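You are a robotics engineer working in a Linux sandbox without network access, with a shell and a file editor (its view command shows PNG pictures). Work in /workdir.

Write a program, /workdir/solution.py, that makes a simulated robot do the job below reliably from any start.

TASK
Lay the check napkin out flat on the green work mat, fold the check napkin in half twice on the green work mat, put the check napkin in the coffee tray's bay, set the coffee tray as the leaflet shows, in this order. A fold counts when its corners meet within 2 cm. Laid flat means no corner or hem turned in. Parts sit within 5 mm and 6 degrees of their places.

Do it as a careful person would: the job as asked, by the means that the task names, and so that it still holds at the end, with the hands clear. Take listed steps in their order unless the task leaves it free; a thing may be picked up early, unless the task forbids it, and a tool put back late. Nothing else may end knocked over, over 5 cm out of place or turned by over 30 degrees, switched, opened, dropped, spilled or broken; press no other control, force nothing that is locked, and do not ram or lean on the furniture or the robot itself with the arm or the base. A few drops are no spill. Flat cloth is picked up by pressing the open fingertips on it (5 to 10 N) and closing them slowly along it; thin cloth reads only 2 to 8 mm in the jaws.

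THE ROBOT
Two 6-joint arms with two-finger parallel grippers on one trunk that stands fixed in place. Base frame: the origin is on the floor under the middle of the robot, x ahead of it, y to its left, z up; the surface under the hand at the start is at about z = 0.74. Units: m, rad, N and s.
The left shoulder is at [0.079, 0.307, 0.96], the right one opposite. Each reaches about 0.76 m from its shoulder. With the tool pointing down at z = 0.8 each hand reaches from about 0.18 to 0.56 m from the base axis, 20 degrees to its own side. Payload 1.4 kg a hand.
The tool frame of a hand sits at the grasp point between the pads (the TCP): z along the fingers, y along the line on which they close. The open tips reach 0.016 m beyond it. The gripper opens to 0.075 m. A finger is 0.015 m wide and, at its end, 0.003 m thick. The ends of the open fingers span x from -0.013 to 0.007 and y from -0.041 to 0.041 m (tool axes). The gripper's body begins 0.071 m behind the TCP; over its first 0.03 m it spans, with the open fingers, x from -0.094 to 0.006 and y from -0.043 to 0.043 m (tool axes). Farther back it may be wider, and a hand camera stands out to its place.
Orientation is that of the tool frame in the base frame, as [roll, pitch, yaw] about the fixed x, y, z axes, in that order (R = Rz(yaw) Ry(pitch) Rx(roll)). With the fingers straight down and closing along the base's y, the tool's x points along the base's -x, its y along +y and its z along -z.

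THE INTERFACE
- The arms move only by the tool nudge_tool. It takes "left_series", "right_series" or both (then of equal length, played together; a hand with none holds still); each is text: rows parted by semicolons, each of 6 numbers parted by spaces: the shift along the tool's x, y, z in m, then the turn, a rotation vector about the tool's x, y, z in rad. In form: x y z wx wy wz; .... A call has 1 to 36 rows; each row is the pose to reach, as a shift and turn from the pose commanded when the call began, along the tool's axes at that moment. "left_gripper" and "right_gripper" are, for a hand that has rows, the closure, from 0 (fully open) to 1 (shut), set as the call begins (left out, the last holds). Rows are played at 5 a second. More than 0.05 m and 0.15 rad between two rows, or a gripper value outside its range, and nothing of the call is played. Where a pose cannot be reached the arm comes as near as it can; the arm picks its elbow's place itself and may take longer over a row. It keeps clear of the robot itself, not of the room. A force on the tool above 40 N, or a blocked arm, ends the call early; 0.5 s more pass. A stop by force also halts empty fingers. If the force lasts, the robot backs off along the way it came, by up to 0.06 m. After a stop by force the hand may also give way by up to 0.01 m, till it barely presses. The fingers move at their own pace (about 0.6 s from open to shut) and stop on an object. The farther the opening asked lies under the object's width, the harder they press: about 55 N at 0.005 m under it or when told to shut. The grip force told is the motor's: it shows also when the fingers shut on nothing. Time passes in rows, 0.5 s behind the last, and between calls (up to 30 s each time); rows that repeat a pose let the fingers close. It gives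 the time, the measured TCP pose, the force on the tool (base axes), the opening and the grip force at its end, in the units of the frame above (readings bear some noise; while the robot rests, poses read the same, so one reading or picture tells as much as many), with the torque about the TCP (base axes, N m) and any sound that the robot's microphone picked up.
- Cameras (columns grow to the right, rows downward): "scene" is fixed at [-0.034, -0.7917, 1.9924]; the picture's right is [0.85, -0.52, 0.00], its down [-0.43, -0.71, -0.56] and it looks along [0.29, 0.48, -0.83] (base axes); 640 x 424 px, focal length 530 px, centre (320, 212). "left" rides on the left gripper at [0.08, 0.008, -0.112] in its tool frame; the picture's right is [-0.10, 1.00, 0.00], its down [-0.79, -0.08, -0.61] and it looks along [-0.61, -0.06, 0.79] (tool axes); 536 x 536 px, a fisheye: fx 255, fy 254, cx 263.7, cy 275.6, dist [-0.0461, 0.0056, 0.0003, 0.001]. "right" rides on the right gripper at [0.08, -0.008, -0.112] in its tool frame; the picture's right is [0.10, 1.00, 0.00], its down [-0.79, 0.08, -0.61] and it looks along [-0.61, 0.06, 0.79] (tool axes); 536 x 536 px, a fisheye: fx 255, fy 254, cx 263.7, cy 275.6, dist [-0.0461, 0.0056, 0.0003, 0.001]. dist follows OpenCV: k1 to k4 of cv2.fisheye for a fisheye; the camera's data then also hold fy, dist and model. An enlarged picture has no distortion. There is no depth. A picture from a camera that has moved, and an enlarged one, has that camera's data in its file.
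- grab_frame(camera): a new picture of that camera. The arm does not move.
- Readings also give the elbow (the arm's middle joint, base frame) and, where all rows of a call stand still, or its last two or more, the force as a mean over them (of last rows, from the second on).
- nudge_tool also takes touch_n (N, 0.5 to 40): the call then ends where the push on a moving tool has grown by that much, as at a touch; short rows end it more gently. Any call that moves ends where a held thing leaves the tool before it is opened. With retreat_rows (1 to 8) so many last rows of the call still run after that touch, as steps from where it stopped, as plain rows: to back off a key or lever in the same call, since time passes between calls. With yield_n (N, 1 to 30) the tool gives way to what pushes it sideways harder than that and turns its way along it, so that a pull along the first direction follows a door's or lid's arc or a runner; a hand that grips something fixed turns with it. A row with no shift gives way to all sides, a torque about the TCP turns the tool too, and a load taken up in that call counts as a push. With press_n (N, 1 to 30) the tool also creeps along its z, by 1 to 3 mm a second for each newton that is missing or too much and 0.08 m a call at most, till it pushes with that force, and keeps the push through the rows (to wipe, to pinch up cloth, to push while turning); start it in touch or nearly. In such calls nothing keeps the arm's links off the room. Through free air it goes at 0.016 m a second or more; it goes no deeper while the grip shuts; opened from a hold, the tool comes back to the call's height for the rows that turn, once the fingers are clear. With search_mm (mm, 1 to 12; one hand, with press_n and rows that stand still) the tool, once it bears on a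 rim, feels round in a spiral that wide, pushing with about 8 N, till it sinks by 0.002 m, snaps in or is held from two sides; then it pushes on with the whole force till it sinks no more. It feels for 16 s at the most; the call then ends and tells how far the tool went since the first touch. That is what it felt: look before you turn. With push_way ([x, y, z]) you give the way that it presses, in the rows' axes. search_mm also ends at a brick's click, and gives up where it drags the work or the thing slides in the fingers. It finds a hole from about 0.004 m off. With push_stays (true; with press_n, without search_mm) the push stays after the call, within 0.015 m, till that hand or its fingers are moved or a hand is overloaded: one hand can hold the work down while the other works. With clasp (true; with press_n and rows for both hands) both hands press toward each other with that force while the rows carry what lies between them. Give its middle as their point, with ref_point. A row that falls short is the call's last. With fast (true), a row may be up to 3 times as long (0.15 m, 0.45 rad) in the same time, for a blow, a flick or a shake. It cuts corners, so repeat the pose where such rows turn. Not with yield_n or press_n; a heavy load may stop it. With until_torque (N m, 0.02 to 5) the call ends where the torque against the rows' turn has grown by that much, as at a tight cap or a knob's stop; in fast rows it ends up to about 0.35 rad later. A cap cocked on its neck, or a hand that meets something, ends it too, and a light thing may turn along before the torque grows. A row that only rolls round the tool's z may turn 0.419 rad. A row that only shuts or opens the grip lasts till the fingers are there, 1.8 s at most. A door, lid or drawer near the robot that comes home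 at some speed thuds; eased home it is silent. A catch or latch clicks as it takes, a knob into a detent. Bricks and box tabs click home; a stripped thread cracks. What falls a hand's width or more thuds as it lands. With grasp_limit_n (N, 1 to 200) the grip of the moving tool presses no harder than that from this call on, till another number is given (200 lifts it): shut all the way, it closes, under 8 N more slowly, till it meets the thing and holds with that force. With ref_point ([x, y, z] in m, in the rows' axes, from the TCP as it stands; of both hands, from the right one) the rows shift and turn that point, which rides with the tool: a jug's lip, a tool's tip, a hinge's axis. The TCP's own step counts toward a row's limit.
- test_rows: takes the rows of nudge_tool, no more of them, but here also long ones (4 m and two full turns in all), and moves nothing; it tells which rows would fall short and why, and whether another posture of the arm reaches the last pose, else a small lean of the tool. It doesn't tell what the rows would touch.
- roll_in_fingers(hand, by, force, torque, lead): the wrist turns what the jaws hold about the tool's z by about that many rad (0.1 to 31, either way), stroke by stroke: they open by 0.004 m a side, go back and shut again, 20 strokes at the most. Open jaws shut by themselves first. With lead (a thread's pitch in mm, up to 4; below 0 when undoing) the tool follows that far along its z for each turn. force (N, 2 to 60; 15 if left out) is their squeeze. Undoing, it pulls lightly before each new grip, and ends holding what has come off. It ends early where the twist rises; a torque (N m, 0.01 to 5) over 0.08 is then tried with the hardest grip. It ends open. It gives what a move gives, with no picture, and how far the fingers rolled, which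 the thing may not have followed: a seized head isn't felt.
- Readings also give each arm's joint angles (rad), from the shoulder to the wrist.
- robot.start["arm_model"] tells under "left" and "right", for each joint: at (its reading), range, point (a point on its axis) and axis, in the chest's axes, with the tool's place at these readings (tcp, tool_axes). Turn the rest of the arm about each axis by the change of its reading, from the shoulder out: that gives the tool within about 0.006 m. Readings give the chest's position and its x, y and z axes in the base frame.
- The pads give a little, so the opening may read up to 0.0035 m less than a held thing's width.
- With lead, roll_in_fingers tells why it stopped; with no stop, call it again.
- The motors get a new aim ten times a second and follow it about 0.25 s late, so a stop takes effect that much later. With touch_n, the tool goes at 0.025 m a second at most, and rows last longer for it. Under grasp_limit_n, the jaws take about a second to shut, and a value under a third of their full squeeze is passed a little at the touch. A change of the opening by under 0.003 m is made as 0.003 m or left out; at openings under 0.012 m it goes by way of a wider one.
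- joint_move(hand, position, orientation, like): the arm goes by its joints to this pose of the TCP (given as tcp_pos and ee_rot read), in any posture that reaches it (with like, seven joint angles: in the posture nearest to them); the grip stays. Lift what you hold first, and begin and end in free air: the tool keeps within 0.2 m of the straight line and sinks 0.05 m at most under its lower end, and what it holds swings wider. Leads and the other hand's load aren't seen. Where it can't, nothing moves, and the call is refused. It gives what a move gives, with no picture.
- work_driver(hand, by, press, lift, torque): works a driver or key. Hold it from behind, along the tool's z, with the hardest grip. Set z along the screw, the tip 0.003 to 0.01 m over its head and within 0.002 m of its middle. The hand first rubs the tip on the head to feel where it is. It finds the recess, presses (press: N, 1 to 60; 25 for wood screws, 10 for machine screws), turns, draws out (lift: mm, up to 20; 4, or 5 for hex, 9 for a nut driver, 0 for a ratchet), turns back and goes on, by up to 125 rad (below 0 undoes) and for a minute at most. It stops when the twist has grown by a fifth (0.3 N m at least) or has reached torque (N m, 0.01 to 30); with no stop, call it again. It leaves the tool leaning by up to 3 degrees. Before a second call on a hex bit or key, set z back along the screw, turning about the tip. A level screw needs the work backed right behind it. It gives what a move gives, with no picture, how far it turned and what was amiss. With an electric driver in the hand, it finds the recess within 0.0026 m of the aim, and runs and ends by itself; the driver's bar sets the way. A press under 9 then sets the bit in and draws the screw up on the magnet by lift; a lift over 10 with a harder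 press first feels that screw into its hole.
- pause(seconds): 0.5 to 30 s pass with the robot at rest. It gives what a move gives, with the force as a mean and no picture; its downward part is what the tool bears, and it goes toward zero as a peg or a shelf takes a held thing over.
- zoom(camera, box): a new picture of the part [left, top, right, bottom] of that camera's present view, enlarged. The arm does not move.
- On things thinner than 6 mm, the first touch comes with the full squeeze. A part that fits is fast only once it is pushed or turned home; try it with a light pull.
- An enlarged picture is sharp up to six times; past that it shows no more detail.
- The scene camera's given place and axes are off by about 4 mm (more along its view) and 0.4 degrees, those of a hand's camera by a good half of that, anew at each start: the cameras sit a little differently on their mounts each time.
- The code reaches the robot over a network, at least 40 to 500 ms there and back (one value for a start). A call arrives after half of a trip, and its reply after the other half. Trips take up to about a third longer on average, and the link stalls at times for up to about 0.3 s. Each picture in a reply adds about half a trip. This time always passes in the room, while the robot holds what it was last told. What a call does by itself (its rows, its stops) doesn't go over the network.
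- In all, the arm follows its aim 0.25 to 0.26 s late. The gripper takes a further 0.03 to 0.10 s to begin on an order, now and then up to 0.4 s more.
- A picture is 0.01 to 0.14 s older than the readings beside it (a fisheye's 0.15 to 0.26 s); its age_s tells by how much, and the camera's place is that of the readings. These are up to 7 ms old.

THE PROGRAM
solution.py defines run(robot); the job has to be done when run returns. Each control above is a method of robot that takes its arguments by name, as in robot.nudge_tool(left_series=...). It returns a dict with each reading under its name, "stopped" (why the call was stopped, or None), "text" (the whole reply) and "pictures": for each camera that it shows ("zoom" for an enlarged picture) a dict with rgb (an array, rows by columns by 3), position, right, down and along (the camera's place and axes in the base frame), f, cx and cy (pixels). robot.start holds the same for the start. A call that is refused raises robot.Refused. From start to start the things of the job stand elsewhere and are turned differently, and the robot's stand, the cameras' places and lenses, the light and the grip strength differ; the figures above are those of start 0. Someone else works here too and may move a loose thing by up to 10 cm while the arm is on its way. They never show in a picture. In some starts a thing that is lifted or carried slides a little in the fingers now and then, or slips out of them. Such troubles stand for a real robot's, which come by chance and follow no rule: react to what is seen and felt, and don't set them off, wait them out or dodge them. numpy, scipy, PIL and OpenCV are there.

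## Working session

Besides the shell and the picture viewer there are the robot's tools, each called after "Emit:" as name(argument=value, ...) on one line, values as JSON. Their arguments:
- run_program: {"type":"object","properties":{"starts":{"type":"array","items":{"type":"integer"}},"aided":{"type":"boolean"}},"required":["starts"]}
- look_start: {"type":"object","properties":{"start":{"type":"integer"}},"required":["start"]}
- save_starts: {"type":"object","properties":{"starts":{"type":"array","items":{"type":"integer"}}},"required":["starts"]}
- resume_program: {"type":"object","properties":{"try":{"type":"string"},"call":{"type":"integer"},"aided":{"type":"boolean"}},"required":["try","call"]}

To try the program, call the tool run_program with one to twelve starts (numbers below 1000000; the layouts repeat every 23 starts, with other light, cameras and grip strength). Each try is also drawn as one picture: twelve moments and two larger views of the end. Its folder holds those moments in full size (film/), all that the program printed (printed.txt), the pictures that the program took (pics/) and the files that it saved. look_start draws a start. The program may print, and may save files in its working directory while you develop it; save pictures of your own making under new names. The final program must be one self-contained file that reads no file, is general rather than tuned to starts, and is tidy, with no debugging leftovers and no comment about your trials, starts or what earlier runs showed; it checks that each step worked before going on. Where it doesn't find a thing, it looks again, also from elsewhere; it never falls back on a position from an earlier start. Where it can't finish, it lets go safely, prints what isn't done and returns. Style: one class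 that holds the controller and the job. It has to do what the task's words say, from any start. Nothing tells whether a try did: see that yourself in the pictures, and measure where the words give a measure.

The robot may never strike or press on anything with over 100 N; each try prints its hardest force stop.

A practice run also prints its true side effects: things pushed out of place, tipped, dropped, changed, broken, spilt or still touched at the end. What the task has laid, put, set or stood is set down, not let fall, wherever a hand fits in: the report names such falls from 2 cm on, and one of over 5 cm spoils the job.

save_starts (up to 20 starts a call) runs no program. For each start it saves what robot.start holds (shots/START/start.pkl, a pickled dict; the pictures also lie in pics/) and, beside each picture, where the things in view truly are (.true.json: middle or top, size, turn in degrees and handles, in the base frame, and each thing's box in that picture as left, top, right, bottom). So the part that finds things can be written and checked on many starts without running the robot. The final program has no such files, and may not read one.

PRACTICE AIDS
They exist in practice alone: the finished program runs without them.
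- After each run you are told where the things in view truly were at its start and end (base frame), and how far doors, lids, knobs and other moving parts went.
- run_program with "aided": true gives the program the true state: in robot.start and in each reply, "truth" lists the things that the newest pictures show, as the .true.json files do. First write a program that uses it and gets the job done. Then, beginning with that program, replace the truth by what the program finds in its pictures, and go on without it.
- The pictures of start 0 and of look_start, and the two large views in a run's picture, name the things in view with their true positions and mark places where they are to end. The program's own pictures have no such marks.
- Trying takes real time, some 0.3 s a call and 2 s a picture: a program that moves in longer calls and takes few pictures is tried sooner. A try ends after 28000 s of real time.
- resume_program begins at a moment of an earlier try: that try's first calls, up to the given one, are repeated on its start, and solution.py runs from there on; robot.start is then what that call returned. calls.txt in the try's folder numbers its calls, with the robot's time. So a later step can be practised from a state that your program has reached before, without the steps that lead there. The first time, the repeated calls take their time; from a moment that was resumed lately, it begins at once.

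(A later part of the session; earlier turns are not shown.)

```bash
cd /workdir; cat src/l_cloth.py
```

```text
    # ------------------------------------------------------------ handling the napkin

    def read_napkin(self, view, middle, half=0.29):
        off_limits = [(self.tray, TRAY_HALF + 0.008), (self.crockery, CROCKERY_HALF + 0.008)]
        return read_napkin(view, middle, off_limits, half)

    def find_napkin(self):
        """Look at the napkin from above, and from elsewhere till a view shows all of it."""
        work = self.work + [NAPKIN / 2, 0]
        place, best = self.napkin_at, None
        for hand, z, back, aside in (("right", 1.04, 0.12, 0), ("right", 1.08, 0.12, -0.15), ("left", 1.06, 0.12, 0.1),
                                     ("left", 1.08, 0.18, 0.25), ("right", 1.08, 0.18, -0.3)):
            place = place if best or place is self.napkin_at and not aside else work + [0, aside]
            self.travel({h: self.viewpoint(h, place, z, back) if h == hand else self.parked(h) for h in HANDS}, hold=1)
            napkin = self.read_napkin(self.look(hand), place)
            if napkin and (not best or napkin["area"] > best["area"] or napkin["cut"].sum() < 8):
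                best, place = napkin, napkin["middle"]
                if napkin["cut"].sum() < 8:
                    break
        if not best:
            raise Trouble("the napkin isn't found")
        self.napkin_at = best["middle"]
        return best

    def refined(self, hand, napkin, place):
        """A place on the napkin, corrected by a close look from the hand that hovers over it."""
        closer = self.read_napkin(self.look(hand), place, 0.25)
        ahead = -0.012 * self.goal[hand][1][:2, 0]
        shift, fit = shift_between(napkin, closer, place + ahead) if closer else (np.zeros(2), 0)
        self.pr("SHIFT", hand, shift, fit)
        if fit < 0.7 or length(shift) > 0.035:
            raise Trouble("the napkin has moved")
        return place + shift

    def holds_cloth(self, hand):
        return 0.0007 < self.width(hand) < 0.02

    def press_on_cloth(self, grips, shifts=None, opening=None):
        """Press the fingertips on the mat. The arms give a little toward their shoulders."""
        poses = {}
        for hand, (place, *stance) in grips.items():
            place = place + 0.002 * unit(place - self.shoulder(hand)) + (shifts[hand] if shifts else 0)
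            poses[hand] = standing(place, 0.002, *stance)
        self.move(poses, pace=0.015, opening=opening, push=dict.fromkeys(grips, -7 * UP), slips=True)

    def work_jaws(self, grips, start, end, outward):
        """Take the pressed jaws from one opening to another, while each hand moves so that only
        its outward fingertip slides."""
        for width in np.linspace(start, end, 5)[1:]:
            shifts = {hand: (width - start) / 2 * outward[hand] for hand in grips}
            self.press_on_cloth(grips, shifts, dict.fromkeys(grips, width) if end > start else None)
            if end < start:
                self.jaws(dict.fromkeys(grips, width), grasp_limit_n=30, slips=True)

    def hover(self, grips, opening):
        """Go over grips, which map a hand to (place, heading, lean[, tilt]), to look closely."""
        poses = {hand: standing(place, 0.085, *stance) for hand, (place, *stance) in grips.items()}
        self.travel({**{hand: self.parked(hand) for hand in HANDS}, **poses},
                    opening=dict.fromkeys(grips, opening), hold=1)

    def pinch(self, napkin, grips, outward=None):
        """Pinch up the napkin at the grips over which the hands hover. With outward, only the
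        fingertip on that side slides."""
        grips = {hand: (self.refined(hand, napkin, place), *stance) for hand, (place, *stance) in grips.items()}
        self.move({hand: standing(place, 0.022, *stance) for hand, (place, *stance) in grips.items()}, pace=0.03)
        self.settle(grips, within=0.002, tries=2)
        self.press_on_cloth(grips)
        self.snap("press")
        if outward:
            self.work_jaws(grips, SCOOP, 0, outward)
        for limit in (30, 200):
            self.jaws(dict.fromkeys(grips, 0), grasp_limit_n=limit, slips=True)
        self.snap("shut")
        self.move({hand: self.raised(hand, TABLE + 0.012) for hand in grips}, pace=0.01, slips=True)
        self.pr("W", [self.width(hand) for hand in grips])
        if not all(map(self.holds_cloth, grips)):
            raise Trouble("a pinch came up empty")

    def scoop(self, napkin, edge, inward, heading):
        """Take all layers at an edge: one fingertip holds them down while the other, set on the
        mat beside them, pushes them up against it. Gives the place of the grip."""
        grips = {"right": (edge + (PLEAT - SCOOP / 2) * inward, heading, 0, 2.5 * inward @ way(heading + 90))}
        self.hover(grips, SCOOP)
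        self.pinch(napkin, grips, {"right": -inward})
        return self.goal["right"][0][:2]

    def stroke_out(self, start, outward):
        """Pin the cloth at a place with one fingertip and stroke it outward with the other."""
        headings = [(heading_of(outward) + turn, 0) for turn in (-90, 90)]
        stances = {hand: self.stance(hand, start + 0.035 * outward, headings, (TABLE, TABLE + 0.06)) for hand in HANDS}
        hand = min(HANDS[::-1], key=lambda hand: stances[hand][1] if stances[hand] else 90)
        if not stances[hand]:
            raise Trouble("the napkin is out of reach")
        heading, lean = stances[hand]
        stance = heading, lean, self.P.get("tilt", 3.5) * outward @ way(heading + 90)
        self.travel({**{other: self.parked(other) for other in HANDS}, hand: standing(start, 0.035, *stance)},
                    TABLE + 0.06, opening={hand: 0})
        self.settle([hand], within=0.003, tries=1)
        self.press_on_cloth({hand: (start, *stance)})
        self.snap("pinned")
        self.work_jaws({hand: (start, *stance)}, 0, 0.072, {hand: outward})
        self.snap("stroked")
        self.move({hand: self.raised(hand, TABLE + 0.06)})
        self.lay4("stroked")

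    def let_go(self, opening=PINCH):
        self.jaws(dict.fromkeys(HANDS, opening))
        self.snap("open")
        self.move({hand: self.raised(hand) for hand in HANDS})

    def span(self):
        return length(self.pose("left")[0] - self.pose("right")[0])

    def held(self, grips, middle, z, span, along=90, lean=10):
        """Both hands' poses, with the line from the right to the left one turned to a heading."""
        turn = wrap(along - heading_of(grips["left"][0] - grips["right"][0]))
        poses = {}
        for hand, (_, heading, _) in grips.items():
            place = middle + SIDE[hand] * span / 2 * way(along)
            bearing = heading_of(place - self.shoulder(hand))
            heading = bearing + np.clip(wrap(heading - bearing) + turn, -103, 103)
            facing = -SIDE[hand] * way(along) @ way(heading)
            poses[hand] = at_height(place, TABLE + z), pointing(heading, lean + facing * np.clip(250 * (0.24 - span), 0, 25))
        return poses

    def lay(self, grips, start, end, drop, span, tilt, stubs=False):
        """Lay what hangs by its drop from both hands, drawing it from one place to another. The
        fingertips tilt ahead, so that a hem can't roll under, or back, so that a fold lies even.
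        Where stubs hang beside the grips, the hands swing inward as these land."""
        run, back = length(end - start), unit(start - end)
        spare = max(run - drop - 0.02, 0)
        steps = [(run, drop + 0.015, 0), (run - 0.03 - 0.7 * spare, drop - 0.015 - 0.2 * spare, 0),
                 (0.058 + 0.5 * spare, 0.055, 0)]
        if stubs:
            swing = np.clip(span - 0.178, 0, 0.052)
            steps += [(0.03, 0.042, 0), (0.012, 0.034, 0), (0.01, 0.02, 0.7 * swing), (0.008, 0.008, swing),
                      (0.008, 0.004, swing), (0, 0.004, 0)]
        else:
            steps += [(0.008 + 0.5 * spare, 0.02, 0), (0.004, 0.012, 0), (0, 0.006, 0)]
        tilted = rotation(np.radians(tilt) * np.cross(UP, np.r_[back, 0]))
        poses = [{hand: (tip, tilted @ axes if z < 0.06 else axes)
                  for hand, (tip, axes) in self.held(grips, end + short * back, z, span - slack).items()}
                 for short, z, slack in steps]
        self.move(poses[0], pace=0.035, hold=3)
        for part, pace in ((poses[1:5], 0.028), (poses[5:], 0.007)) if stubs else ((poses[1:], 0.028),):
            self.move({hand: [pose[hand] for pose in part] for hand in HANDS}, pace=pace)
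        self.snap("down")

    def grips_near(self, hand, napkin, tip, line):
        """Grips on a tip of the outline, as (cost, (place, heading, lean)). A pinch takes best
        where it closes along the weave with both fingertips on the cloth."""
        places = napkin["places"][napkin["mask"] & (length(napkin["places"] - tip) < 0.06)]
        places = places[np.argsort(length(places - tip))]
        weave = looked_up(napkin, "weave", places).mean()
        inward = unit(places.mean(0) - tip)
        options = [(tip + 0.02 * inward, heading_of(inward) + turn, cost)
                   for turn, cost in ((0, 50), (180, 55), (45, 75), (-45, 75), (90, 90), (-90, 90))]
        for heading in np.degrees(np.angle(weave)) / 4 + np.arange(0, 360, 90) if abs(weave) > 0.4 else ():
            feet = placed(np.r_[0, 0, heading], [[-0.006, 0.02], [0.01, 0.02], [-0.006, -0.02], [0.01, -0.02]])
            fits = looked_up(napkin, "depth", places[:, None] + feet).min(1) > 0.005
            if fits.any() and length(places[fits.argmax()] - tip) < 0.048:
                options.append((places[fits.argmax()], heading, 12 * abs(np.sin(np.radians(heading - line)))))
        grips = []
        for place, heading, cost in sorted(options, key=lambda option: option[2]):
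            stance = len(grips) < 3 and self.stance(
                hand, place, [(heading + turn, abs(turn)) for turn in (0, 10, -10)], most_lean=40)
            for lean in (stance[1], stance[1] + 20) if stance else ():
                if lean <= 40:
                    grips.append((cost + 0.7 * lean, (place, stance[0], lean)))
        return grips

    def has_room(self, grips):
        """Whether the hands can take these grips and carry the napkin by them."""
        span = length(grips["left"][0] - grips["right"][0])
        poses = [{hand: standing(place, z, *stance) for hand, (place, *stance) in grips.items()} for z in (0, 0.11)]
        poses.append(self.held(grips, self.work + [0.15, 0], 0.33, span - PINCH))
        return span > 0.12 and all(self.room(pose, spare=0.025) > 0.008 for pose in poses)

    def hem_grips(self, napkin, tried):
        """Grips that close along the best far hem near its two ends, or None. Hems near the places
        in tried come last."""
        plans = []
        for worth, ends in hems_of(napkin) if napkin["area"] > 0.37 else ():
            grips = {}
            for hand, (place, heading) in zip(HANDS, ends[::-1]):
                stance = self.stance(hand, place, [(heading - 90 + turn, abs(turn)) for turn in (0, 10, -10)])
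                if stance and abs(wrap(heading - 90)) < 65:
                    grips[hand] = place, *stance
            if len(grips) == 2 and self.has_room(grips):
                middle = (ends[0][0] + ends[1][0]) / 2
                cost = sum(0.1 * abs(heading) + 0.2 * lean for _, heading, lean in grips.values())
                cost += sum(25 * (length(middle - place) < 0.07) for place in tried)
                plans.append((500 * worth - cost, len(plans), grips))
                self.pr("  hem", round(500 * worth), round(cost), [(g[0].round(3), round(g[1]), g[2]) for g in grips.values()])
        return max(plans)[2] if plans and max(plans)[0] > 0 else None

    def tip_grips(self, napkin, tried):
        """Grips on both ends of the napkin's longest reach that the hands can get at."""
        pairs = [(length(left - right) - 0.1 * abs(unit(left - right)[0])
                  - sum(0.2 * (length((left + right) / 2 - place) < 0.03) for place in tried), left, right)
                 for left, right in permutations(tips_of(napkin), 2) if left[1] > right[1]]
        for _, left, right in sorted(pairs, key=lambda pair: -pair[0]):
            line = heading_of(left - right)
            choices = product(self.grips_near("left", napkin, left, line), self.grips_near("right", napkin, right, line))
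            for choice in sorted(choices, key=lambda choice: choice[0][0] + choice[1][0]):
                grips = dict(zip(HANDS, (grip for _, grip in choice)))
                if self.has_room(grips):
                    return grips
        raise Trouble("the napkin is out of reach")

    def hang(self, grips, middle):
        """Lift the napkin and draw it taut between the hands. Gives their distance."""
        over = np.array([self.work[0] + 0.15, middle])
        span = min(self.span() - 0.006, 0.28)
        self.travel(self.held(grips, over, 0.345, span), height=TABLE + 0.15, pace=0.035)
        while span < 0.34 and span - self.span() < 0.006:
            span += 0.008 if span < 0.25 else 0.015
            self.move(self.held(grips, over, 0.345, span))
        self.pr("SPAN", span, self.span())
        self.nap("hang")
        return self.span() - 0.003

    def spread_by_tips(self, napkin, grips):
        """Lift the heap by two tips and draw it out toward the robot. Gives where it was held."""
        self.hover(grips, PINCH)
        self.pinch(napkin, grips)
        span = self.hang(grips, self.work[1])
        end = self.work + [0.026, 0]
        self.lay(grips, self.work + [0.36, 0], end, 0.24 if span > 0.3 else 0.3, span, 30)
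        self.let_go()
        return end

    def spread_by_hem(self, napkin, grips):
        """Lift the napkin by a hem, lay it down with the same face up and stroke out the pinches.
        Gives where it was held."""
        left, right = (grips[hand][0] for hand in HANDS)
        self.hover(grips, PINCH)
        self.pinch(napkin, {"left": grips["left"]})
        tip, axes = self.goal["left"]
        self.move({"left": (at_height(tip[:2] + 0.015 * unit(right - left), TABLE + 0.04), axes)}, pace=0.015)
        self.pinch(napkin, {"right": grips["right"]})
        span = self.hang(grips, self.work[1])
        start, end = self.work - [0.05, 0], self.work + [0.31, 0]
        down = {}
        for hand in HANDS:
            place = end + SIDE[hand] * span / 2 * way(90)
            down[hand] = place, *(self.stance(hand, place, [(0, 0), (-10 * SIDE[hand], 10)], (TABLE, TABLE + 0.05)) or (0, 45))
        self.lay(grips, start, end, 0.32, span, max(lean for _, _, lean in down.values()) - 10, stubs=True)
        self.press_on_cloth(down)
        self.work_jaws(down, 0, PINCH + 0.002, {hand: SIDE[hand] * way(90) for hand in HANDS})
        self.snap("ironed")
        self.move({hand: self.raised(hand) for hand in HANDS})
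        return end

    def spread(self, napkin):
        """One pass toward lying flat: by a hem if one can be had, else by two tips."""
        grips, spread = self.hem_grips(napkin, self.tried), self.spread_by_hem
        if not grips:
            grips, spread = self.tip_grips(napkin, self.tried), self.spread_by_tips
        self.tried = self.tried[-3:] + [(grips["left"][0] + grips["right"][0]) / 2]
        self.tried = [spread(napkin, grips)]
        self.napkin_at = self.work + [NAPKIN / 2, 0]

    def fold_lengthwise(self, napkin):
        """Pinch up both ends of the middle line, lift the napkin by them and lay it down double."""
        middles = side_middles(napkin)
        first = (middles @ way(90)).argmax()
        right, left = halving_thread(napkin, heading_of(middles[first] - middles[first - 2]))
        line = heading_of(left - right)
        grips = {hand: (end - SIDE[hand] * 0.012 * way(line), line + 90 + 90 * SIDE[hand], 10)
                 for hand, end in zip(HANDS, (left, right))}
        self.hover(grips, PINCH)
        self.pinch(napkin, grips)
        left, right = (self.goal[hand][0][:2] for hand in HANDS)
        span = length(left - right)
        self.move(self.held(grips, (left + right) / 2, 0.205, span, line), pace=0.025)
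        self.pr("SPAN", span, self.span())
        self.nap("hang")
        self.lay(grips, self.fold_at + [0.255, 0], self.fold_at, 0.175, span, -25)
        self.let_go(0.02)
        self.napkin_at = self.fold_at + [NAPKIN / 4, 0]

    def fold_over(self, napkin):
        """Carry the left end of the doubled napkin over onto the right one, turning the hand with
        it. The grip leaves the hem curled back, so that is smoothed out."""
        hand = "right"
        end, start = sorted(side_middles(napkin), key=lambda middle: middle[1])[::3]
        across, heading = unit(end - start), heading_of(start - end) - 90
        landing = end - (PLEAT + 0.002) * across
        self.hover({hand: (landing, heading)}, SCOOP)
        landing = self.refined(hand, napkin, landing)
        grip = self.scoop(napkin, start, across, heading)
        radius = length(landing - grip) / 2
        self.move({hand: [standing(grip + (1 - np.cos(np.radians(angle))) / 2 * (landing - grip),
                                   0.013 + 0.85 * radius * np.sin(np.radians(angle)) ** 1.3, heading,
                                   tilt=np.interp(angle, [60, 160], [0, 55]))
                          for angle in (15, 35, 60, 90, 120, 145, 165, 180)]}, pace=0.02)
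        self.jaws({hand: 0.016})
        tip, axes = self.goal[hand]
        self.move({hand: (tip - 0.07 * axes[:, 2] + 0.02 * UP, axes)}, pace=0.02)
        self.lay4("out")
        for aside in (0.055, 0, -0.055):
            self.smooth(landing + PLEAT * across + aside * way(heading), heading)
        self.napkin_at = end - NAPKIN / 4 * across

    def smooth(self, hem, heading):
        """Hold the napkin down near its fold with the left hand, and wipe its top half out to the
        right, past a place on its hem, with one fingertip of the right hand."""
        def pin(z):
            return standing(hem + 0.145 * way(heading + 90), z, heading, tilt=-45)

        def wipe(short, z):
            return standing(hem + (short - JAW / 2) * way(heading + 90), z, heading, tilt=-6)

        self.travel({"left": pin(0.03), "right": wipe(0.095, 0.05)}, TABLE + 0.06, opening={"left": 0, "right": JAW})
        self.move({"left": pin(0.003)}, pace=0.015, push={"left": -9 * UP})
        self.move({"right": [wipe(0.095, 0.024), wipe(0.095, 0.002), wipe(-0.012, 0.002)]}, pace=0.013)
        self.move({hand: self.raised(hand, TABLE + 0.06) for hand in HANDS})
        self.lay4("smoothed")

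    def put_in_bay(self, napkin):
        """Take the folded napkin by its far hems, turn it to the right and draw it over the rim
        into the bay. Held by its hems, its layers can't shift."""
        hand = "right"
        folds, hems = sorted(side_middles(napkin), key=lambda middle: middle[0])[::3]
        heading = heading_of(hems - folds) + 90
        grip = self.scoop(napkin, hems, unit(folds - hems), heading)
        self.travel({hand: standing(grip + [0.01, 0], 0.06, heading)}, TABLE + 0.06, pace=0.022)
        left = way(self.tray[2] + 90)
        end = placed(self.tray, [BAY, 0]) - (NAPKIN / 4 - PLEAT) * left
        rim = end + 0.19 * left
        turned = grip + min(length(rim - grip) / 2, 0.1) * unit(rim - grip) + [0.03, 0]
        self.move({hand: [standing(turned, 0.06, (heading + 2 * self.tray[2]) / 3)] + [
            standing(place, z, self.tray[2]) for place, z in ((rim, 0.06), (end + 0.04 * left, 0.06), (end, 0.026))]},
            pace=0.022)
        self.jaws({hand: 0.06})
        self.move({hand: self.raised(hand)})

    def folds_in(self, napkin):
        """How many even folds the napkin's outline shows, or None where it isn't neat."""
        corners, short, stray = quadrangle(napkin)
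        sides = np.sort(length(corners - np.roll(corners, 1, 0)))
        self.pr("QUAD area %.2f" % napkin["area"], corners.round(3).tolist(), "short", short.round(3), "stray %.3f" % stray, "sides", sides.round(3))
        for folds, (parts, leeway) in enumerate((([1, 1, 1, 1], 0.01), ([2, 2, 1, 1], 0.012), ([2, 2, 2, 2], 0.016))):
            if max(short.max(), stray) < leeway and np.abs(sides - NAPKIN / np.array(parts)).max() < leeway + 0.007:
                return folds
        return None

    def release_napkin(self):
        """After a failed step: set the napkin down, open the jaws and take the hands apart."""
        apart = 0.02 * unit((self.pose("left")[0] - self.pose("right")[0]) * [1, 1, 0])
        if self.room(self.goal) < 0.03:
            self.attempt(self.move, {hand: (tip + SIDE[hand] * apart, axes) for hand, (tip, axes) in self.goal.items()})
        holding = {hand: (at_height(tip, min(tip[2], TABLE + 0.03)), axes)
                   for hand, (tip, axes) in self.goal.items() if self.holds_cloth(hand)}
        if holding:
            self.attempt(self.move, holding, pace=0.03)
        self.attempt(self.let_go)
        self.withdraw()

    def clear_the_mat(self):
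        """Choose where to work, clear of the crockery, and slide the coffee tray to the right of it."""
        crockery = placed(self.crockery, CROCKERY_HALF * np.array([[1, -1], [-1, -1]]))[:, 1].min()
        self.work = np.array([max(self.mat_edge + 0.035, 0.295), min(0.0, crockery - 0.25)])
        x = max(self.mat_edge + 0.03, 0.305)
        self.fold_at = np.array([x, min(self.work[1], np.sqrt(0.512 ** 2 - (x + 0.066) ** 2) - 0.415)])
        self.napkin_at = self.work + [NAPKIN / 2, 0]
        self.aside = np.array([min(self.work[0] + 0.2, self.mat_edge + 0.28),
                               min(self.work[1] - 0.42, self.fold_at[1] - 0.39), 0])
        self.beside = np.array([max(self.mat_edge + 0.14, 0.34), min(crockery - 0.24, 0.05), 90])
        self.home = self.tray
        self.slide_tray(self.aside)

    def do_napkin(self):
        """Flatten, fold and stow the napkin. A step that leaves it untidy starts this anew."""
        folds = None
        for _ in range(self.P.get("steps", 24)):
            try:
                napkin = self.find_napkin()
                seen = self.folds_in(napkin)
                folds = seen if seen == 0 or (folds is not None and seen in (folds, folds + 1)) else None
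                self.lay4("folds %s" % folds)
                if folds == 2:
                    return self.put_in_bay(napkin)
                {None: self.spread, 0: self.fold_lengthwise, 1: self.fold_over}[folds](napkin)
            except Trouble as trouble:
                self.pr("FAILED", trouble)
                self.release_napkin()
        raise Trouble("the napkin doesn't come out neat")
```

```bash
cd /workdir; cat src/c_tray.py src/d_napkin.py src/dev.py
```

```text
# ---------------------------------------------------------------- finding the trays and the mat

def cork_pattern(own):
    """One on the cork and zero in its holes and round it, with the cork's middle as origin."""
    near, far, half = CORK_SPAN
    x, y = own[..., 0] + (near + far) / 2, own[..., 1]
    beyond = np.maximum(np.maximum(near - x, x - far), np.abs(y) - half)
    value = beyond < 0
    for hole_x, hole_y, radius in HOLES.values():
        value &= np.hypot(x - hole_x, y - hole_y) > 0.9 * radius
    return np.where(beyond < 0.016, value, np.nan)


def cork_outline():
    """Points on the holes' rims and on the cork's free edge, and the way off the cork at each."""
    ring = way(np.arange(0, 360, 12))
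    points = [np.array(hole[:2]) + hole[2] * ring for hole in HOLES.values()]
    across = np.arange(-0.105, 0.106, 0.0075)
    points.append(np.c_[np.full_like(across, CORK_SPAN[0]), across])
    return np.vstack(points), np.vstack([-ring] * len(HOLES) + [np.tile([-1, 0], (len(across), 1))])


def corkness(rgb):
    return np.clip(rgb[..., 0] - 0.6 * rgb[..., 2], 0, None)


def search_cork(view, middle, half, headings):
    """Score and rough pose of the coffee tray near a place."""
    places = grid(middle, np.asarray(half) + 0.15, 0.005)
    image = corkness(from_above(view, places, CORK_TOP))
    score, pose = best_match(image, places, cork_pattern, 0.175, headings, margin=0.15)
    return score, np.r_[placed(pose, [-np.mean(CORK_SPAN[:2]), 0]), pose[2]]


def fit_cork(view, tray, pivot, leeway, parts=()):
    """The camera's change that lays the cork's outline on its edges, its covariance, the share
    of the outline that was found, and the median miss in pixels. Parts hide some of it."""
    own, outward = cork_outline()
    points = at_height(placed(tray, own), CORK_TOP)
    outward = at_height(outward, 0.0) @ about_z(tray[2]).T
    if parts:
        shown = unhidden(view, points) & (sample(covered(view, parts) * 1.0, project(view, points)) == 0)
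        points, outward = points[shown], outward[shown]
        if shown.sum() < 20:
            return np.zeros(6), np.eye(6), 0.0, np.inf
    image = corkness(view["rgb"])
    scale = view["f"] / length(points.mean(0) - view["position"])
    leeway = np.r_[leeway, 0.5]     # the last unknown: how many pixels the bright cork blooms
    change = np.zeros(7)
    for reach in (0.009, 0.006, 0.004, 0.002, 0.001):
        pixels, across, offsets, values = edge_profiles(
            image, shifted(view, change[:6], pivot), points, outward, max(reach * scale, 1.5) + 1.5)
        level = np.percentile(values[:, 0], 80)
        fall = values[:, :-4] - values[:, 4:]
        edge = (fall[:, 1:-1] >= fall[:, :-2]) & (fall[:, 1:-1] > fall[:, 2:])
        edge &= (fall[:, 1:-1] > 0.06 * level) & (values[:, :-6] > 0.65 * level)
        seen = edge.any(1)
        if seen.mean() < 0.15:
            return change[:6], np.eye(6), 0.0, np.inf
        edges = (pixels + offsets[3:-3][edge.argmax(1)][:, None] * across)[seen]

        def misses(change):
            off = project(shifted(view, change[:6], pivot), points[seen]) - edges
            return np.r_[(off * across[seen]).sum(1) + change[6], change / leeway]

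        fit = least_squares(misses, change, loss="cauchy", f_scale=0.7, x_scale=leeway, max_nfev=15)
        change = fit.x
    miss = np.abs(fit.fun[:-7])
    covariance = np.linalg.inv(fit.jac.T @ fit.jac + np.diag(0.1 / leeway ** 2))[:6, :6]
    return change[:6], covariance, (miss < 0.8).sum() / len(seen), np.median(miss)


def greenness(rgb):
    red, blue = tints(rgb)
    return np.clip(np.minimum(-(red + blue) / 2, -2 * red), 0, 0.2)


def crockery_pattern(own):
    beyond = (np.abs(own) - CROCKERY_HALF).max(-1)
    return np.where(beyond < 0.025, beyond > 0, np.nan)


def survey_mat(views, tray):
    """The x of the mat's near edge, and the crockery tray's pose and score."""
    places = grid((0.5, 0.15), (0.45, 0.65), 0.005)
    green = np.max([greenness(from_above(view, places, TABLE + 0.003)) for view in views], 0)
    profile = np.percentile(green[:, np.abs(places[0, :, 1] - 0.05) < 0.4], 80, axis=1)
    near = places[(np.convolve(profile > 0.5 * profile.max(), np.ones(4))[3:] == 4).argmax(), 0, 0] - 0.0025
    on_mat = (places[..., 0] > near) & (places[..., 0] < near + MAT_DEPTH) & ~within(tray, TRAY_HALF + 0.02, places)
    white = np.max([from_above(view, places, TABLE + 0.003).min(-1) for view in views], 0)
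    lure = np.where(on_mat, green + 0.1 * (1 - np.minimum(white / 160, 1)), 0.15).astype(np.float32)
    score, crockery = best_match(lure, places, crockery_pattern, 0.24, np.arange(-30, 31, 3), 0.1)
    return near, crockery, score

# ---------------------------------------------------------------- finding the napkin

def disc(radius):
    size = 2 * int(round(radius / CELL)) + 1
    return cv2.getStructuringElement(cv2.MORPH_ELLIPSE, (size, size))


def grown(mask, radius):
    """The mask grown by a radius, or shrunk where that is negative."""
    change = cv2.dilate if radius > 0 else cv2.erode
    return change(mask.astype(np.uint8), disc(abs(radius))) > 0


def blurred(image, sigma):
    return cv2.GaussianBlur(image.astype(np.float32), (0, 0), sigma / CELL)


def unhidden(view, points):
    """Which points lie in the picture and clear of the camera's own gripper."""
    pixels = project(view, points)
    free = ((pixels > 0) & (pixels < np.array(view["rgb"].shape[1::-1]) - 1)).all(-1)
    if "hand" in view:
        tip, axes = view["hand"]
        eye = (view["position"] - tip) @ axes
        rays = (points - view["position"]) @ axes
        x, y, _ = np.moveaxis(eye + rays * (-eye[2] / np.maximum(rays[..., 2:], 1e-3)), -1, 0)
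        beside = np.abs(y) - view["opening"] / 2
        past = 0.009 - x
        free &= (past < 0) | (beside > 0.006 + 0.7 * past) | ((beside < -0.004 - 0.1 * past) & (past < 0.1))
    return free


def cloth_mask(rgb, free):
    """The largest patch of red and white check on the green mat."""
    green = free & (greenness(rgb) > 0.06)
    if green.sum() < 500:
        return np.zeros_like(free)
    red, blue = (tint - np.median(tint[green]) for tint in tints(rgb))
    light = free * rgb[..., 0] / np.median(rgb[green, 0])
    spots = (red - blurred(np.clip(red, 0.25, 1), 0.008) > 0.1) & (red > 0.5) & (red + 2 * blue > 0.4)
    spots = grown(grown(spots & (light > 0.55), -0.002), 0.002)
    white = (light > 1.35) | (free & (rgb[..., 0] > 245))
    rough = grown(spots, 0.026) & (red > 0.12) & (white | ((light > 0.5) & (red > 0.3)))
    count, labels = cv2.connectedComponents(grown(grown(rough, -0.004), 0.004).astype(np.uint8))
    votes = np.bincount(labels[spots], minlength=count + 1)[1:]
    if votes.max() < 40:
        return np.zeros_like(free)
    rough = binary_fill_holes(grown(grown(rough & grown(labels == 1 + votes.argmax(), 0.008), 0.004), -0.004))
    halfway = sum(change(rgb[..., 0], disc(0.008)) for change in (cv2.erode, cv2.dilate)) / 2
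    mask = binary_fill_holes(grown(rough, -0.004) | (rough & (rgb[..., 0] > halfway)))
    return blurred(mask, 0.002) > 0.5


def within(pose, half, places):
    """Which places lie in a rectangle of these half sides."""
    return (np.abs(unplaced(pose, places)) < half).all(-1)


def weave_of(rgb, mask, places):
    """A complex field: its angle is four times the weave's heading, its size tells how plain
    the check is there (near one where the cloth lies flat)."""
    weight = blurred(mask, 0.016) + 1e-3
    red = tints(rgb)[0]
    red = mask * (red - blurred(mask * red, 0.016) / weight)
    headings = np.arange(0, 180, 7.5)
    phases = [2 * np.pi / CHECK * places @ way(heading) for heading in headings]
    waves = np.array([np.hypot(blurred(red * np.cos(p), 0.016), blurred(red * np.sin(p), 0.016)) for p in phases])
    pairs = waves[:12] * waves[12:]
    field = np.tensordot(np.exp(4j * np.radians(headings[:12])), pairs, 1)
    return field / (0.55 * blurred(red ** 2, 0.016) * weight + 1e-6)


def read_napkin(view, middle, off_limits, half=0.29):
    """What a view shows of the napkin round a place, or None. Off_limits lists rectangles."""
    places = grid(middle, half, CELL)
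    rgb = from_above(view, places, TABLE + 0.002)
    free = unhidden(view, at_height(places, TABLE))
    for pose, sides in off_limits:
        free &= ~within(pose, sides, places)
    mask = cloth_mask(rgb, free) & free
    contours = cv2.findContours(mask.astype(np.uint8), cv2.RETR_EXTERNAL, cv2.CHAIN_APPROX_NONE)[0]
    if mask.sum() * CELL ** 2 < 0.003:
        return None
    cells = max(contours, key=len)[:, 0, ::-1]
    free[[0, -1]] = free[:, [0, -1]] = False
    return {"places": places, "rgb": rgb, "free": free, "mask": mask, "outline": places[tuple(cells.T)],
            "cut": grown(~free, 0.004)[tuple(cells.T)], "middle": places[mask].mean(0),
            "area": mask.sum() * (CELL / NAPKIN) ** 2, "weave": weave_of(rgb, mask, places),
            "depth": cv2.distanceTransform(mask.astype(np.uint8), cv2.DIST_L2, 5) * CELL - CELL / 2}


def looked_up(napkin, name, places):
    """The values of one of the napkin's maps at places."""
    cells = np.rint((places - napkin["places"][0, 0]) / CELL).astype(int)
    return napkin[name][tuple(np.moveaxis(np.clip(cells, 0, len(napkin["mask"]) - 1), -1, 0))]


def tips_of(napkin):
    """The outline's outer vertices, anticlockwise."""
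    hull = cv2.convexHull(napkin["outline"].astype(np.float32))
    return cv2.approxPolyDP(hull, 0.007, True)[:, 0].astype(float)


def hems_of(napkin):
    """Stretches of the outline along which the cloth lies flat with its weave running that way.
    Gives the worth of each and, near its two ends, a place to pinch and the hem's heading there;
    the cloth lies to the left of that heading."""
    hems, outline = [], napkin["outline"]
    for start, end in permutations(tips_of(napkin), 2):
        span, along = length(end - start), unit(end - start)
        inward = along @ about_z(-90)[:2, :2]
        ahead, deep = (outline - start) @ along, (outline - start) @ inward
        if not 0.6 * NAPKIN < span < 1.15 * NAPKIN or deep.min() < -0.04:
            continue
        run = np.arange(0, span, CELL)
        line = start + run[:, None] * along
        depths = np.arange(-0.042, 0.04, CELL / 2)
        inset = depths[looked_up(napkin, "mask", line[:, None] + depths[:, None] * inward).argmax(1)]
        edge = line + np.convolve(np.pad(inset, 10, "edge"), np.full(21, 1 / 21), "valid")[:, None] * inward
        headings = heading_of(np.gradient(edge, axis=0))
        weave = looked_up(napkin, "weave", edge + 0.02 * inward) * np.exp(-4j * np.radians(headings))
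        fit = (weave / np.maximum(np.abs(weave), 0.6)).real - 0.04 * np.maximum(np.abs(wrap(headings - heading_of(along))) - 12, 0)
        # The sides that meet the hem tell where its corners are, even if these are turned in.
        first, last = (2 * outermost(ahead[deep < 0.045]) - outermost(ahead[deep < 0.09]) for outermost in (np.min, np.max))
        ends = [np.where((run > 0.02) & (run < span - 0.02), np.minimum(fit, 0.5) - 15 * np.abs(run - wanted), -9).argmax()
                for wanted in (min(first, 0) + STUB, max(last, span) - STUB)]
        if fit[ends].min() > 0 and ends[1] - ends[0] > 0.16 / CELL:
            worth = (run[ends[1]] - run[ends[0]]) * (fit[ends].min() + np.maximum(fit, 0).mean()) / 2
            hems.append((worth, [(edge[i] + 0.008 * inward, headings[i] + np.degrees(np.angle(weave[i])) / 4) for i in ends]))
    return sorted(hems, key=lambda hem: -hem[0])


def quadrangle(napkin):
    """The four corners (anticlockwise) where the outline's sides meet, how far the cloth falls
    short of each, and how far the outline strays from its sides."""
    outline = napkin["outline"]
    corners = cv2.boxPoints(cv2.minAreaRect(outline.astype(np.float32))).astype(float)
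    corners = corners[np.argsort(heading_of(corners - corners.mean(0)))]
    for _ in range(2):
        sides = np.roll(corners, -1, 0) - corners
        normals = unit(sides) @ about_z(90)[:2, :2]
        offsets = outline[:, None] - corners
        off, run = (offsets * normals).sum(2), (offsets * unit(sides)).sum(2)
        inner = (run > 0.02) & (run < length(sides) - 0.02) & (np.abs(off).argmin(1)[:, None] == range(4))
        if inner.sum(0).min() < 8:
            return corners, np.ones(4), 1.0
        lines = np.array([cv2.fitLine(outline[own].astype(np.float32), cv2.DIST_L1, 0, 1e-4, 1e-4)[:, 0]
                          for own in inner.T], float)
        normals = lines[:, :2] @ about_z(90)[:2, :2]
        levels = (normals * lines[:, 2:]).sum(1)
        corners = np.array([np.linalg.lstsq(normals[[i - 1, i]], levels[[i - 1, i]], rcond=None)[0] for i in range(4)])
    return corners, length(outline[:, None] - corners).min(0), np.abs(off[inner]).max()


def side_middles(napkin):
    corners = quadrangle(napkin)[0]
    return (corners + np.roll(corners, 1, 0)) / 2


def halving_thread(napkin, heading):
    """Both ends, the right one first, of the thread that halves the napkin and runs about this
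    way. It is followed by the pattern, so that skew and wrinkles don't mislead."""
    places, mask = napkin["places"], napkin["mask"]
    red = tints(napkin["rgb"])[0]
    red = mask * (red - blurred(mask * red, 0.016) / (blurred(mask, 0.016) + 1e-3))
    rate = 2 * np.pi / CHECK
    across = max(way(heading + 90 + np.arange(-8, 8.1, 0.5)),
                 key=lambda direction: abs((red * np.exp(-1j * rate * places @ direction)).sum()))
    wave = red * np.exp(-1j * rate * places @ across)
    wave = (blurred(wave.real, 0.016) + 1j * blurred(wave.imag, 0.016)) / wave.sum()
    counted = {**napkin, "count": places @ across + np.angle(wave) / rate}
    outline = napkin["outline"]
    count = looked_up(counted, "count", outline)
    aside = (outline - napkin["middle"]) @ way(heading)
    ahead = (outline - napkin["middle"]) @ across
    half = np.mean([np.median(count[(np.abs(aside) < 0.09) & (side * ahead > 0)]) for side in (-1, 1)])
    return [outline[(side * aside > 0) & (np.abs(count - half) < 0.008)].mean(0) for side in (-1, 1)]


def shift_between(before, after, place, reach=0.04):
    """How far the cloth round a place lies shifted in a later reading, and the share that fits."""
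    def marks(napkin, places):
        red = tints(looked_up(napkin, "rgb", places))[0]
        mask = looked_up(napkin, "mask", places)
        return (mask * (1 + 0.25 * np.tanh((red - np.median(red[mask])) / 0.15)) if mask.any() else mask).astype(np.float32)

    small, large = grid(place, 0.19, CELL), grid(place, 0.19 + reach, CELL)
    old, new = marks(before, small), marks(after, large)
    old_free, new_free = (looked_up(n, "free", p).astype(np.float32) for n, p in ((before, small), (after, large)))
    weight = old_free * (0.06 + np.exp(-(length(small - place) / 0.07) ** 2)).astype(np.float32)
    squares, overlap, count = (cv2.matchTemplate(a * new_free, b * weight, cv2.TM_CCORR) for a, b in
                               ((new ** 2, 1), (new, old), (1, old ** 2)))
    shifts = grid((0, 0), reach, CELL)
    fit = 2 * overlap / (squares + count + 0.02 * (weight * old ** 2).sum() + 1e-6)
    merit = fit - length(shifts) ** 2 * 10
    near = np.maximum(merit - merit.max() + 0.004, 0) * (length(shifts - shifts.reshape(-1, 2)[merit.argmax()]) < 0.005)
    return np.tensordot(near, shifts, 2) / near.sum(), fit.flat[merit.argmax()]

import pickle, time
np.set_printoptions(precision=4,suppress=True,linewidth=170)
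A=np.array
class Tap:
    def __init__(s,robot,job): s.r=robot; s.job=job; s.start=robot.start; s.Refused=getattr(robot,'Refused',Exception); s.n=0
    def __getattr__(s,name):
        def f(**k):
            r=getattr(s.r,name)(**k); s.n+=1
            if r.get('truth') is not None: s.job.truth=r['truth']
            return r
        return f
class Dev(CoffeeJob):
    def __init__(s,robot):
        s.logf=open('log.txt','w'); s.t0=time.time(); s.truth=robot.start.get('truth'); s.nv=0
        CoffeeJob.__init__(s,Tap(robot,s))
    def pr(s,*a): print(*a,file=s.logf,flush=True)
    def play(s,series,opening=None,**o):
        import sys
        f=sys._getframe(1); names=[]
        while f and len(names)<3:
            if f.f_code.co_name not in('move','travel','<lambda>'): names.append(f.f_code.co_name)
            f=f.f_back
        try: CoffeeJob.play(s,series,opening,**o)
        except Trouble as e:
            s.pr('TROUBLE',e,[(k,v) for k,v in s.reply.items() if 'out of reach' in k]); raise
        finally:
            for h in series:
                p,R=s.pose(h)
                s.pr(' ','<'.join(names[:2]),'c%d'%s.robot.n,'t',s.reply['clock'],int(time.time()-s.t0),h[0],p.round(3),'err',((p-s.goal[h][0])*1000).round(0),'F',s.reply[h+'_contact_force'],'w',s.width(h),s.reply[h+'_grip_force'])
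    def look(s,camera):
        v=CoffeeJob.look(s,camera); s.nv+=1
        import sys
        d={k:x for k,x in v.items() if k!='rgb'}; d['truth']=s.truth; d['by']=sys._getframe(1).f_code.co_name; d['png']=cv2.imencode('.png',v['rgb'])[1]; d['widths']={h:s.width(h) for h in HANDS}; d['poses']={h:s.pose(h) for h in HANDS}
        pickle.dump(d,open('view%03d.pkl'%s.nv,'wb')); s.pr('  view',s.nv,camera,d['by'])
        return v
    def sight_tray(s,view,guess=None):
        t=time.process_time(); r=CoffeeJob.sight_tray(s,view,guess)
        s.pr('SIGHT',view['camera'],None if r is None else s.tray.round(4),len(s.trays),[np.r_[np.degrees(s.arms[h]['error'][:6]),1000*s.arms[h]['error'][6:]].round(1).tolist() for h in HANDS],'cpu %.1f'%(time.process_time()-t)); return r
    def thing(s,n):
        t=s.truth['things'] if isinstance(s.truth,dict) else s.truth
        return [x for x in t if x['name']==n][0]
    def nap(s,tag=''):
        n=[x for x in (s.truth['things'] if isinstance(s.truth,dict) else s.truth or []) if x['name']=='check napkin']
        if not n: return np.zeros((0,3))
        n=n[0]; s.pr('NAP',tag,n['own_corners'],n['lies_open'],n['top_z']); return np.array(n['own_corners'])

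    def save(s,tag):
        d={k:v for k,v in s.__dict__.items() if k not in('robot','logf','reply','t0')}; d['calls']=s.robot.n
        pickle.dump(d,open('state_%s.pkl'%tag,'wb')); s.pr('SAVED',tag,'call',s.robot.n,'clock',s.reply['clock'])
    def top(s,hand,place,tag='',z=1.04,back=0.12,turn=0):
        s.travel({hand:s.viewpoint(hand,A(place),z,back,turn)},hold=1); v=s.look(hand)
        im=from_above(v,grid(place,0.27,0.001),TABLE+0.002)[::-1,::-1,::-1].astype(np.uint8).copy()
        C=s.nap(tag)
        for i,c in enumerate(C): cv2.putText(im,str(i),(int(270-(c[1]-place[1])*1000)-4,int(270-(c[0]-place[0])*1000)+4),0,0.45,(255,0,0),1)
        cv2.imwrite('top%03d_%s.png'%(s.nv,tag),im); return C
    P={}
    def snap(s,tag):
        for h in s.P.get('snap',()):
            im=s.robot.grab_frame(camera=h)['pictures'][h]['rgb']; s.ns=getattr(s,'ns',0)+1
            cv2.imwrite('snap%03d_%s_%s.png'%(s.ns,h[0],tag),im[110:340,130:400,::-1])
    def find_napkin(s):
        n=CoffeeJob.find_napkin(s); C=s.nap('look')
        im=cv2.resize(np.ascontiguousarray(n['rgb'][::-1,::-1,::-1]).astype(np.uint8),None,fx=1.5,fy=1.5); top=n['places'][-1,-1]
        px=lambda p:tuple(int(x) for x in np.rint(((top-A(p)[:2])[::-1]/CELL+.5)*1.5-.5))
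        for i,c in enumerate(C): cv2.putText(im,str(i),px(c+A([-.005,.005,0])),0,0.45,(255,0,0),1)
        s.im=im; s.top_=top; s.imname='top%03d.png'%s.nv; cv2.imwrite(s.imname,im); s.save('v%d'%s.nv); return n
    def pinch(s,napkin,grips,*a,**k):
        px=lambda p:tuple(int(x) for x in np.rint(((s.top_-A(p)[:2])[::-1]/CELL+.5)*1.5-.5))
        for p,h,*l in grips.values():
            for sg in(1,-1): cv2.line(s.im,px(p+sg*.02*way(h+90)-.006*way(h)),px(p+sg*.02*way(h+90)+.01*way(h)),(0,0,0),2)
        cv2.imwrite(s.imname,s.im); return CoffeeJob.pinch(s,napkin,grips,*a,**k)
def resumed(robot,path):
    s=Dev.__new__(Dev); s.__dict__.update(pickle.load(open(path,'rb'))); s.logf=open('log.txt','w'); s.t0=time.time()
    s.robot=Tap(robot,s); s.robot.n=s.calls; s.reply=robot.start; s.__dict__.setdefault('tried',[])
    if 'home' not in s.arms['left']:
        for h,arm in s.arms.items(): arm['error']=np.zeros(12); arm['home']=inverse(arm,[0.35,0.3*SIDE[h],0.9],pointing(0))[0]
        s.calibrate(); s.calibrate(); s.mounts={h:(A([0.0804,0.0079*SIDE[h],-0.128]),None) for h in HANDS}
    return s
def variant():
    import glob
    return max(int(f.split('/')[-1][:3]) for f in glob.glob('/workdir/runs/*'))
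def lay4(j,tag):
    n=[x for x in (j.truth['things'] if isinstance(j.truth,dict) else j.truth or []) if x['name']=='check napkin']
    if not n: return
    C=A(n[0]['own_corners']); D=length(C[:,None]-C)[np.triu_indices(4,1)]
    j.pr('L',tag,'open',n[0]['lies_open'],'y',(1000*(C[:,1]-C[1,1])).round().astype(int).tolist(),'x',(1000*(C[:,0]-C[1,0])).round().astype(int).tolist(),'z',(1000*(C[:,2]-TABLE)).round().astype(int).tolist(),'D',np.sort(1000*D).round().astype(int).tolist(),'top %d'%(1000*(n[0]['top_z']-TABLE)),'hz %d'%(1000*(j.pose('right')[0][2]-TABLE)),'t',j.reply['clock'])
Dev.lay4=lay4
def truth_parts(t):
    t=t['things'] if isinstance(t,dict) else t
    return [(x['name'].split()[-1],A([*x['centre'][:2],x['foot_top_z'][0]]),x) for x in t if x['name'].split()[-1] in PARTS]
def note(j,tag,kind,miss):
    out=''
    if j.truth:
        try:
            k=j.thing('coffee tray'); T=A([*k['centre'][:2],k['yaw']+90]); seat=seat_of(T,*SETTING[j.done-(tag=='set')])
            p,x=min([(p,x) for kk,p,x in truth_parts(j.truth) if kk==kind],key=lambda r:length(r[0]-seat)); out='true %s tilt %s'%((1000*(p-seat)).round(0),x['tilt'])
        except Exception as e: out=repr(e)
    j.pr('N',tag,kind,(1000*miss).round(1),out,'F',j.reply['left_contact_force'],'w',j.width('left'))
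Dev.note=note
```

```bash
cd /workdir; cat e_parts_exp.py; echo ------; cat ex.py; echo -----; cat e.py; echo -----; cat t52.py; echo ----; cat mk.sh lr.sh; cat lib.py
```

```text
class Exp(Dev):
    def survey_parts(j):
        hand='left'; c=j.crockery
        for u,v,z,turn in ((-.03,0,.17,0),(-.09,-.1,.17,25))[:2 if j.done in(0,2,6) else 1]:
            p=placed(c,[u,v]); st=j.stance(hand,p,[(c[2]+turn,0)],(TABLE+z,))
            if st is None: j.pr('no stance',u,v); continue
            j.travel({hand:standing(p,z,*st),'right':j.parked('right')},opening={hand:JAW},hold=1); j.sight_tray(j.look(hand))
        T=[(k,p) for k,p,x in truth_parts(j.truth) if not within(j.tray,TRAY_HALF,p)]
        return T
    def closer(j,view,kind,foot,others):
        try: r=CoffeeJob.closer(j,view,kind,foot,others)
        except Trouble as e: j.pr('CLOSE FAILED',e); r=foot
        j.pr('CLOSE',kind,(1000*(r-foot)).round(1)); return r if length(r-foot)<.008 else foot
def crude(j):
    n=j.find_napkin(); h='right'; p=n['places'][np.unravel_index(n['depth'].argmax(),n['depth'].shape)]
    st=j.stance(h,p,[(0,0),(30,5),(-30,5)]); j.travel({h:standing(p,.09,*st)},opening={h:.07}); j.press_on_cloth({h:(p,*st)}); j.jaws({h:0},grasp_limit_n=200)
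    b=placed(j.tray,[BAY+.01,0]); j.move({h:[standing(p,.3,*st),standing(b,.3,0,10),standing(b+[.03,.03],.2,0,10),standing(b+[.02,-.04],.12,0,10),standing(b,.05,0,10)]},pace=.04,slips=True); j.jaws({h:.05}); j.move({h:j.raised(h)})
def run(robot):
    j=Exp(robot)
    def f():
        j.survey(); j.clear_the_mat(); crude(j); j.top('right',placed(j.tray,[BAY,0]),'bay'); j.save('bay')
        j.slide_tray(j.beside); j.save('beside')
        while j.done<7: j.set_part(); j.save('p%d'%j.done)
        j.slide_tray(j.aside); j.slide_tray(j.home); j.withdraw()
    guarded(j,f)
------
def begin(robot):
    j=Dev(robot); j.survey(); j.clear_the_mat(); return j
def guarded(j,f):
    try: f()
    except Exception as e:
        import traceback; j.pr('END',traceback.format_exc()[-900:])
-----
def run(robot):
    j=Dev(robot); h='left'; arm=j.arms[h]; F=FRICTION_LAG; rng=np.random.default_rng(2)
    def Q(tip,ax,zs): return inverse(arm,[tip+z*UP for z in zs],[ax]*len(zs))[0]
    def f():
        j.travel({'right':j.parked('right')})
        for tip0,ax in(((.5,.03,.90),pointing(-33,28)),((.43,.1,.88),pointing(-90,0)),((.32,.05,.88),pointing(-45,0))):
            j.move({h:(A(tip0),ax)})
            for method in('oneway','dither'):
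                c=np.zeros(3)
                for i in range(5):
                    tip=A(tip0)+rng.uniform(-.002,.002,3)
                    err=lambda z:1000*(j.pose(h)[0]-tip-z*UP)
                    if method=='oneway':
                        q=Q(tip+c,ax,[.022,.012,.004,0,-.004]); s=np.where(q[-1]>q[0],1,-1)
                        j.play({h:[q[0]-1.5*s*F]*2+[q[0]+.5*s*F,q[1]+s*F,q[2]+s*F]}); e1=err(.004)
                        j.play({h:[q[3]+s*F]}); e2=err(0); j.play({h:[q[4]+s*F]}); e3=err(-.004)
                    else:
                        s=A([1,1,-1,1,1,1]); q=Q(tip+c,ax,[.008,.004,0,-.004])
                        j.play({h:[q[0]+a*s*F for a in(2.2,-2,1.7,-1.4,1.1,-.8,.5,0)]}); e1=err(.008)
                        j.play({h:[q[2]+a*s*F for a in(1.6,-1.5,1.3,-1.1,.8,-.5,0)]}); e2=err(0)
                        j.play({h:[q[3]+a*s*F for a in(1.6,-1.5,1.3,-1.1,.8,-.5,0)]}); e3=err(-.004)
                    j.pr('L',method[0],i,*['%5.1f %5.1f %5.1f |'%tuple(e) for e in(e1,e2,e3)]); c-=e1/1000*(1 if i==0 else .6)
                j.take_reading_as_goal(h) if 0 else arm.update(joints=q[-1],lag=np.zeros(6))
    guarded(j,f)
-----
from t46 import *
def groups(pat):
  for d in sorted(glob.glob('runs/'+pat+'*')):
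    g=[]
    for f in sorted(glob.glob(d+'/view*.pkl')):
        v=loadview(f)
        if v['by']in('survey_parts',) and v['camera']=='left': v['f_']=f; g.append(v)
        elif g: yield g; g=[]
    if g: yield g
if __name__=='__main__':
 for pat in sys.argv[1:]:
  for g in groups(pat):
    v=g[0]; ct=thing(v['truth'],'crockery tray'); P=A([*ct['centre'][:2],ct['yaw']+90]); k=thing(v['truth'],'coffee tray'); tray=A([*k['centre'][:2],k['yaw']+90])
    T=truth_parts(v['truth']); S=[t for t in T if within(tray,TRAY_HALF,t[1])]; T=[t for t in T if not within(tray,TRAY_HALF,t[1])]
    t=time.time(); places=placed(P,grid((-.03,0),CROCKERY_HALF+[.04,.09],.003)); ok=~within(tray,TRAY_HALF+.015,places)
    r=find_parts(g[:2],P,[k for k,_ in T]+['pourer','tumbler'],places,ok,S); out=''
    for s,k,p in r:
        d=min([length(q[:2]-p[:2]) for kk,q in T if kk==k]+[9]); out+=' %s %.2f/%-3d'%(k[:3],s,min(999,1000*d))
    print(v['f_'][5:-4].replace('_start','_').replace('view',''),len(g),out,'%.1fs'%(time.time()-t))
----
#!/bin/bash
# usage: mk.sh experiment.py
cat src/?_*.py | sed '/^def run(robot)/,$d' > solution.py; cat src/dev.py $1 >> solution.py; python3 -m py_compile solution.py
#!/bin/bash
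for d in $(for r in "$@"; do ls -d runs/${r}*; done); do echo == $d; grep -h "^L \|^TROUBLE\|SAVED [a-uw-z]\|^FAILED\|^SLANT\|^END\|^ATTEMPT${X:+\|$X}" $d/log.txt | cut -c1-${W:-170}; tail -n 2 $d/printed.txt | cut -c1-200; done
import glob,pickle,json
src=''.join(open(f).read() for f in sorted(glob.glob('/workdir/src/?_*.py')))
exec(src)
np.set_printoptions(precision=4,suppress=True,linewidth=170)
from mont import mont
A=np.array
def loadview(f):
    d=pickle.load(open(f,'rb')); d['rgb']=cv2.imdecode(d.pop('png'),1); return d
def things(st): return json.load(open(f'/workdir/shots/{st%23}/pics/000_scene.true.json'))['things']
def thing(t,n):
    t=t['things'] if isinstance(t,dict) else t
    r=[x for x in t if x['name']==n]; return r[0] if r else None
class Fake:
    def __init__(s,st): s.start=pickle.load(open(f'/workdir/shots/{st}/start.pkl','rb'))
    def grab_frame(s,camera): return s.start
_lv=loadview
def loadview(f):
    d=_lv(f)
    if d['camera']!='scene': d.setdefault('opening',d['widths'][d['camera']])
    return d
def bgr(rgb): return np.ascontiguousarray(rgb[::-1,::-1,::-1]).astype(np.uint8)
def limits(v):
    out=[]
    for n,h in(('coffee tray',TRAY_HALF),('crockery tray',CROCKERY_HALF)):
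        t=thing(v['truth'],n) if v.get('truth') else None
        if t: out.append((A([*t['centre'][:2],t['yaw']+90]),h+0.008))
    return out
def draw(n,k=1.5):
    rgb=n['rgb'].copy(); rgb[~n['free']]*=0.5; im=cv2.resize(bgr(rgb),None,fx=k,fy=k); top=n['places'][-1,-1]
    px=lambda p:tuple(int(x) for x in np.rint(((top-A(p)[:2])[::-1]/CELL+.5)*k-.5))
    return im,px
```

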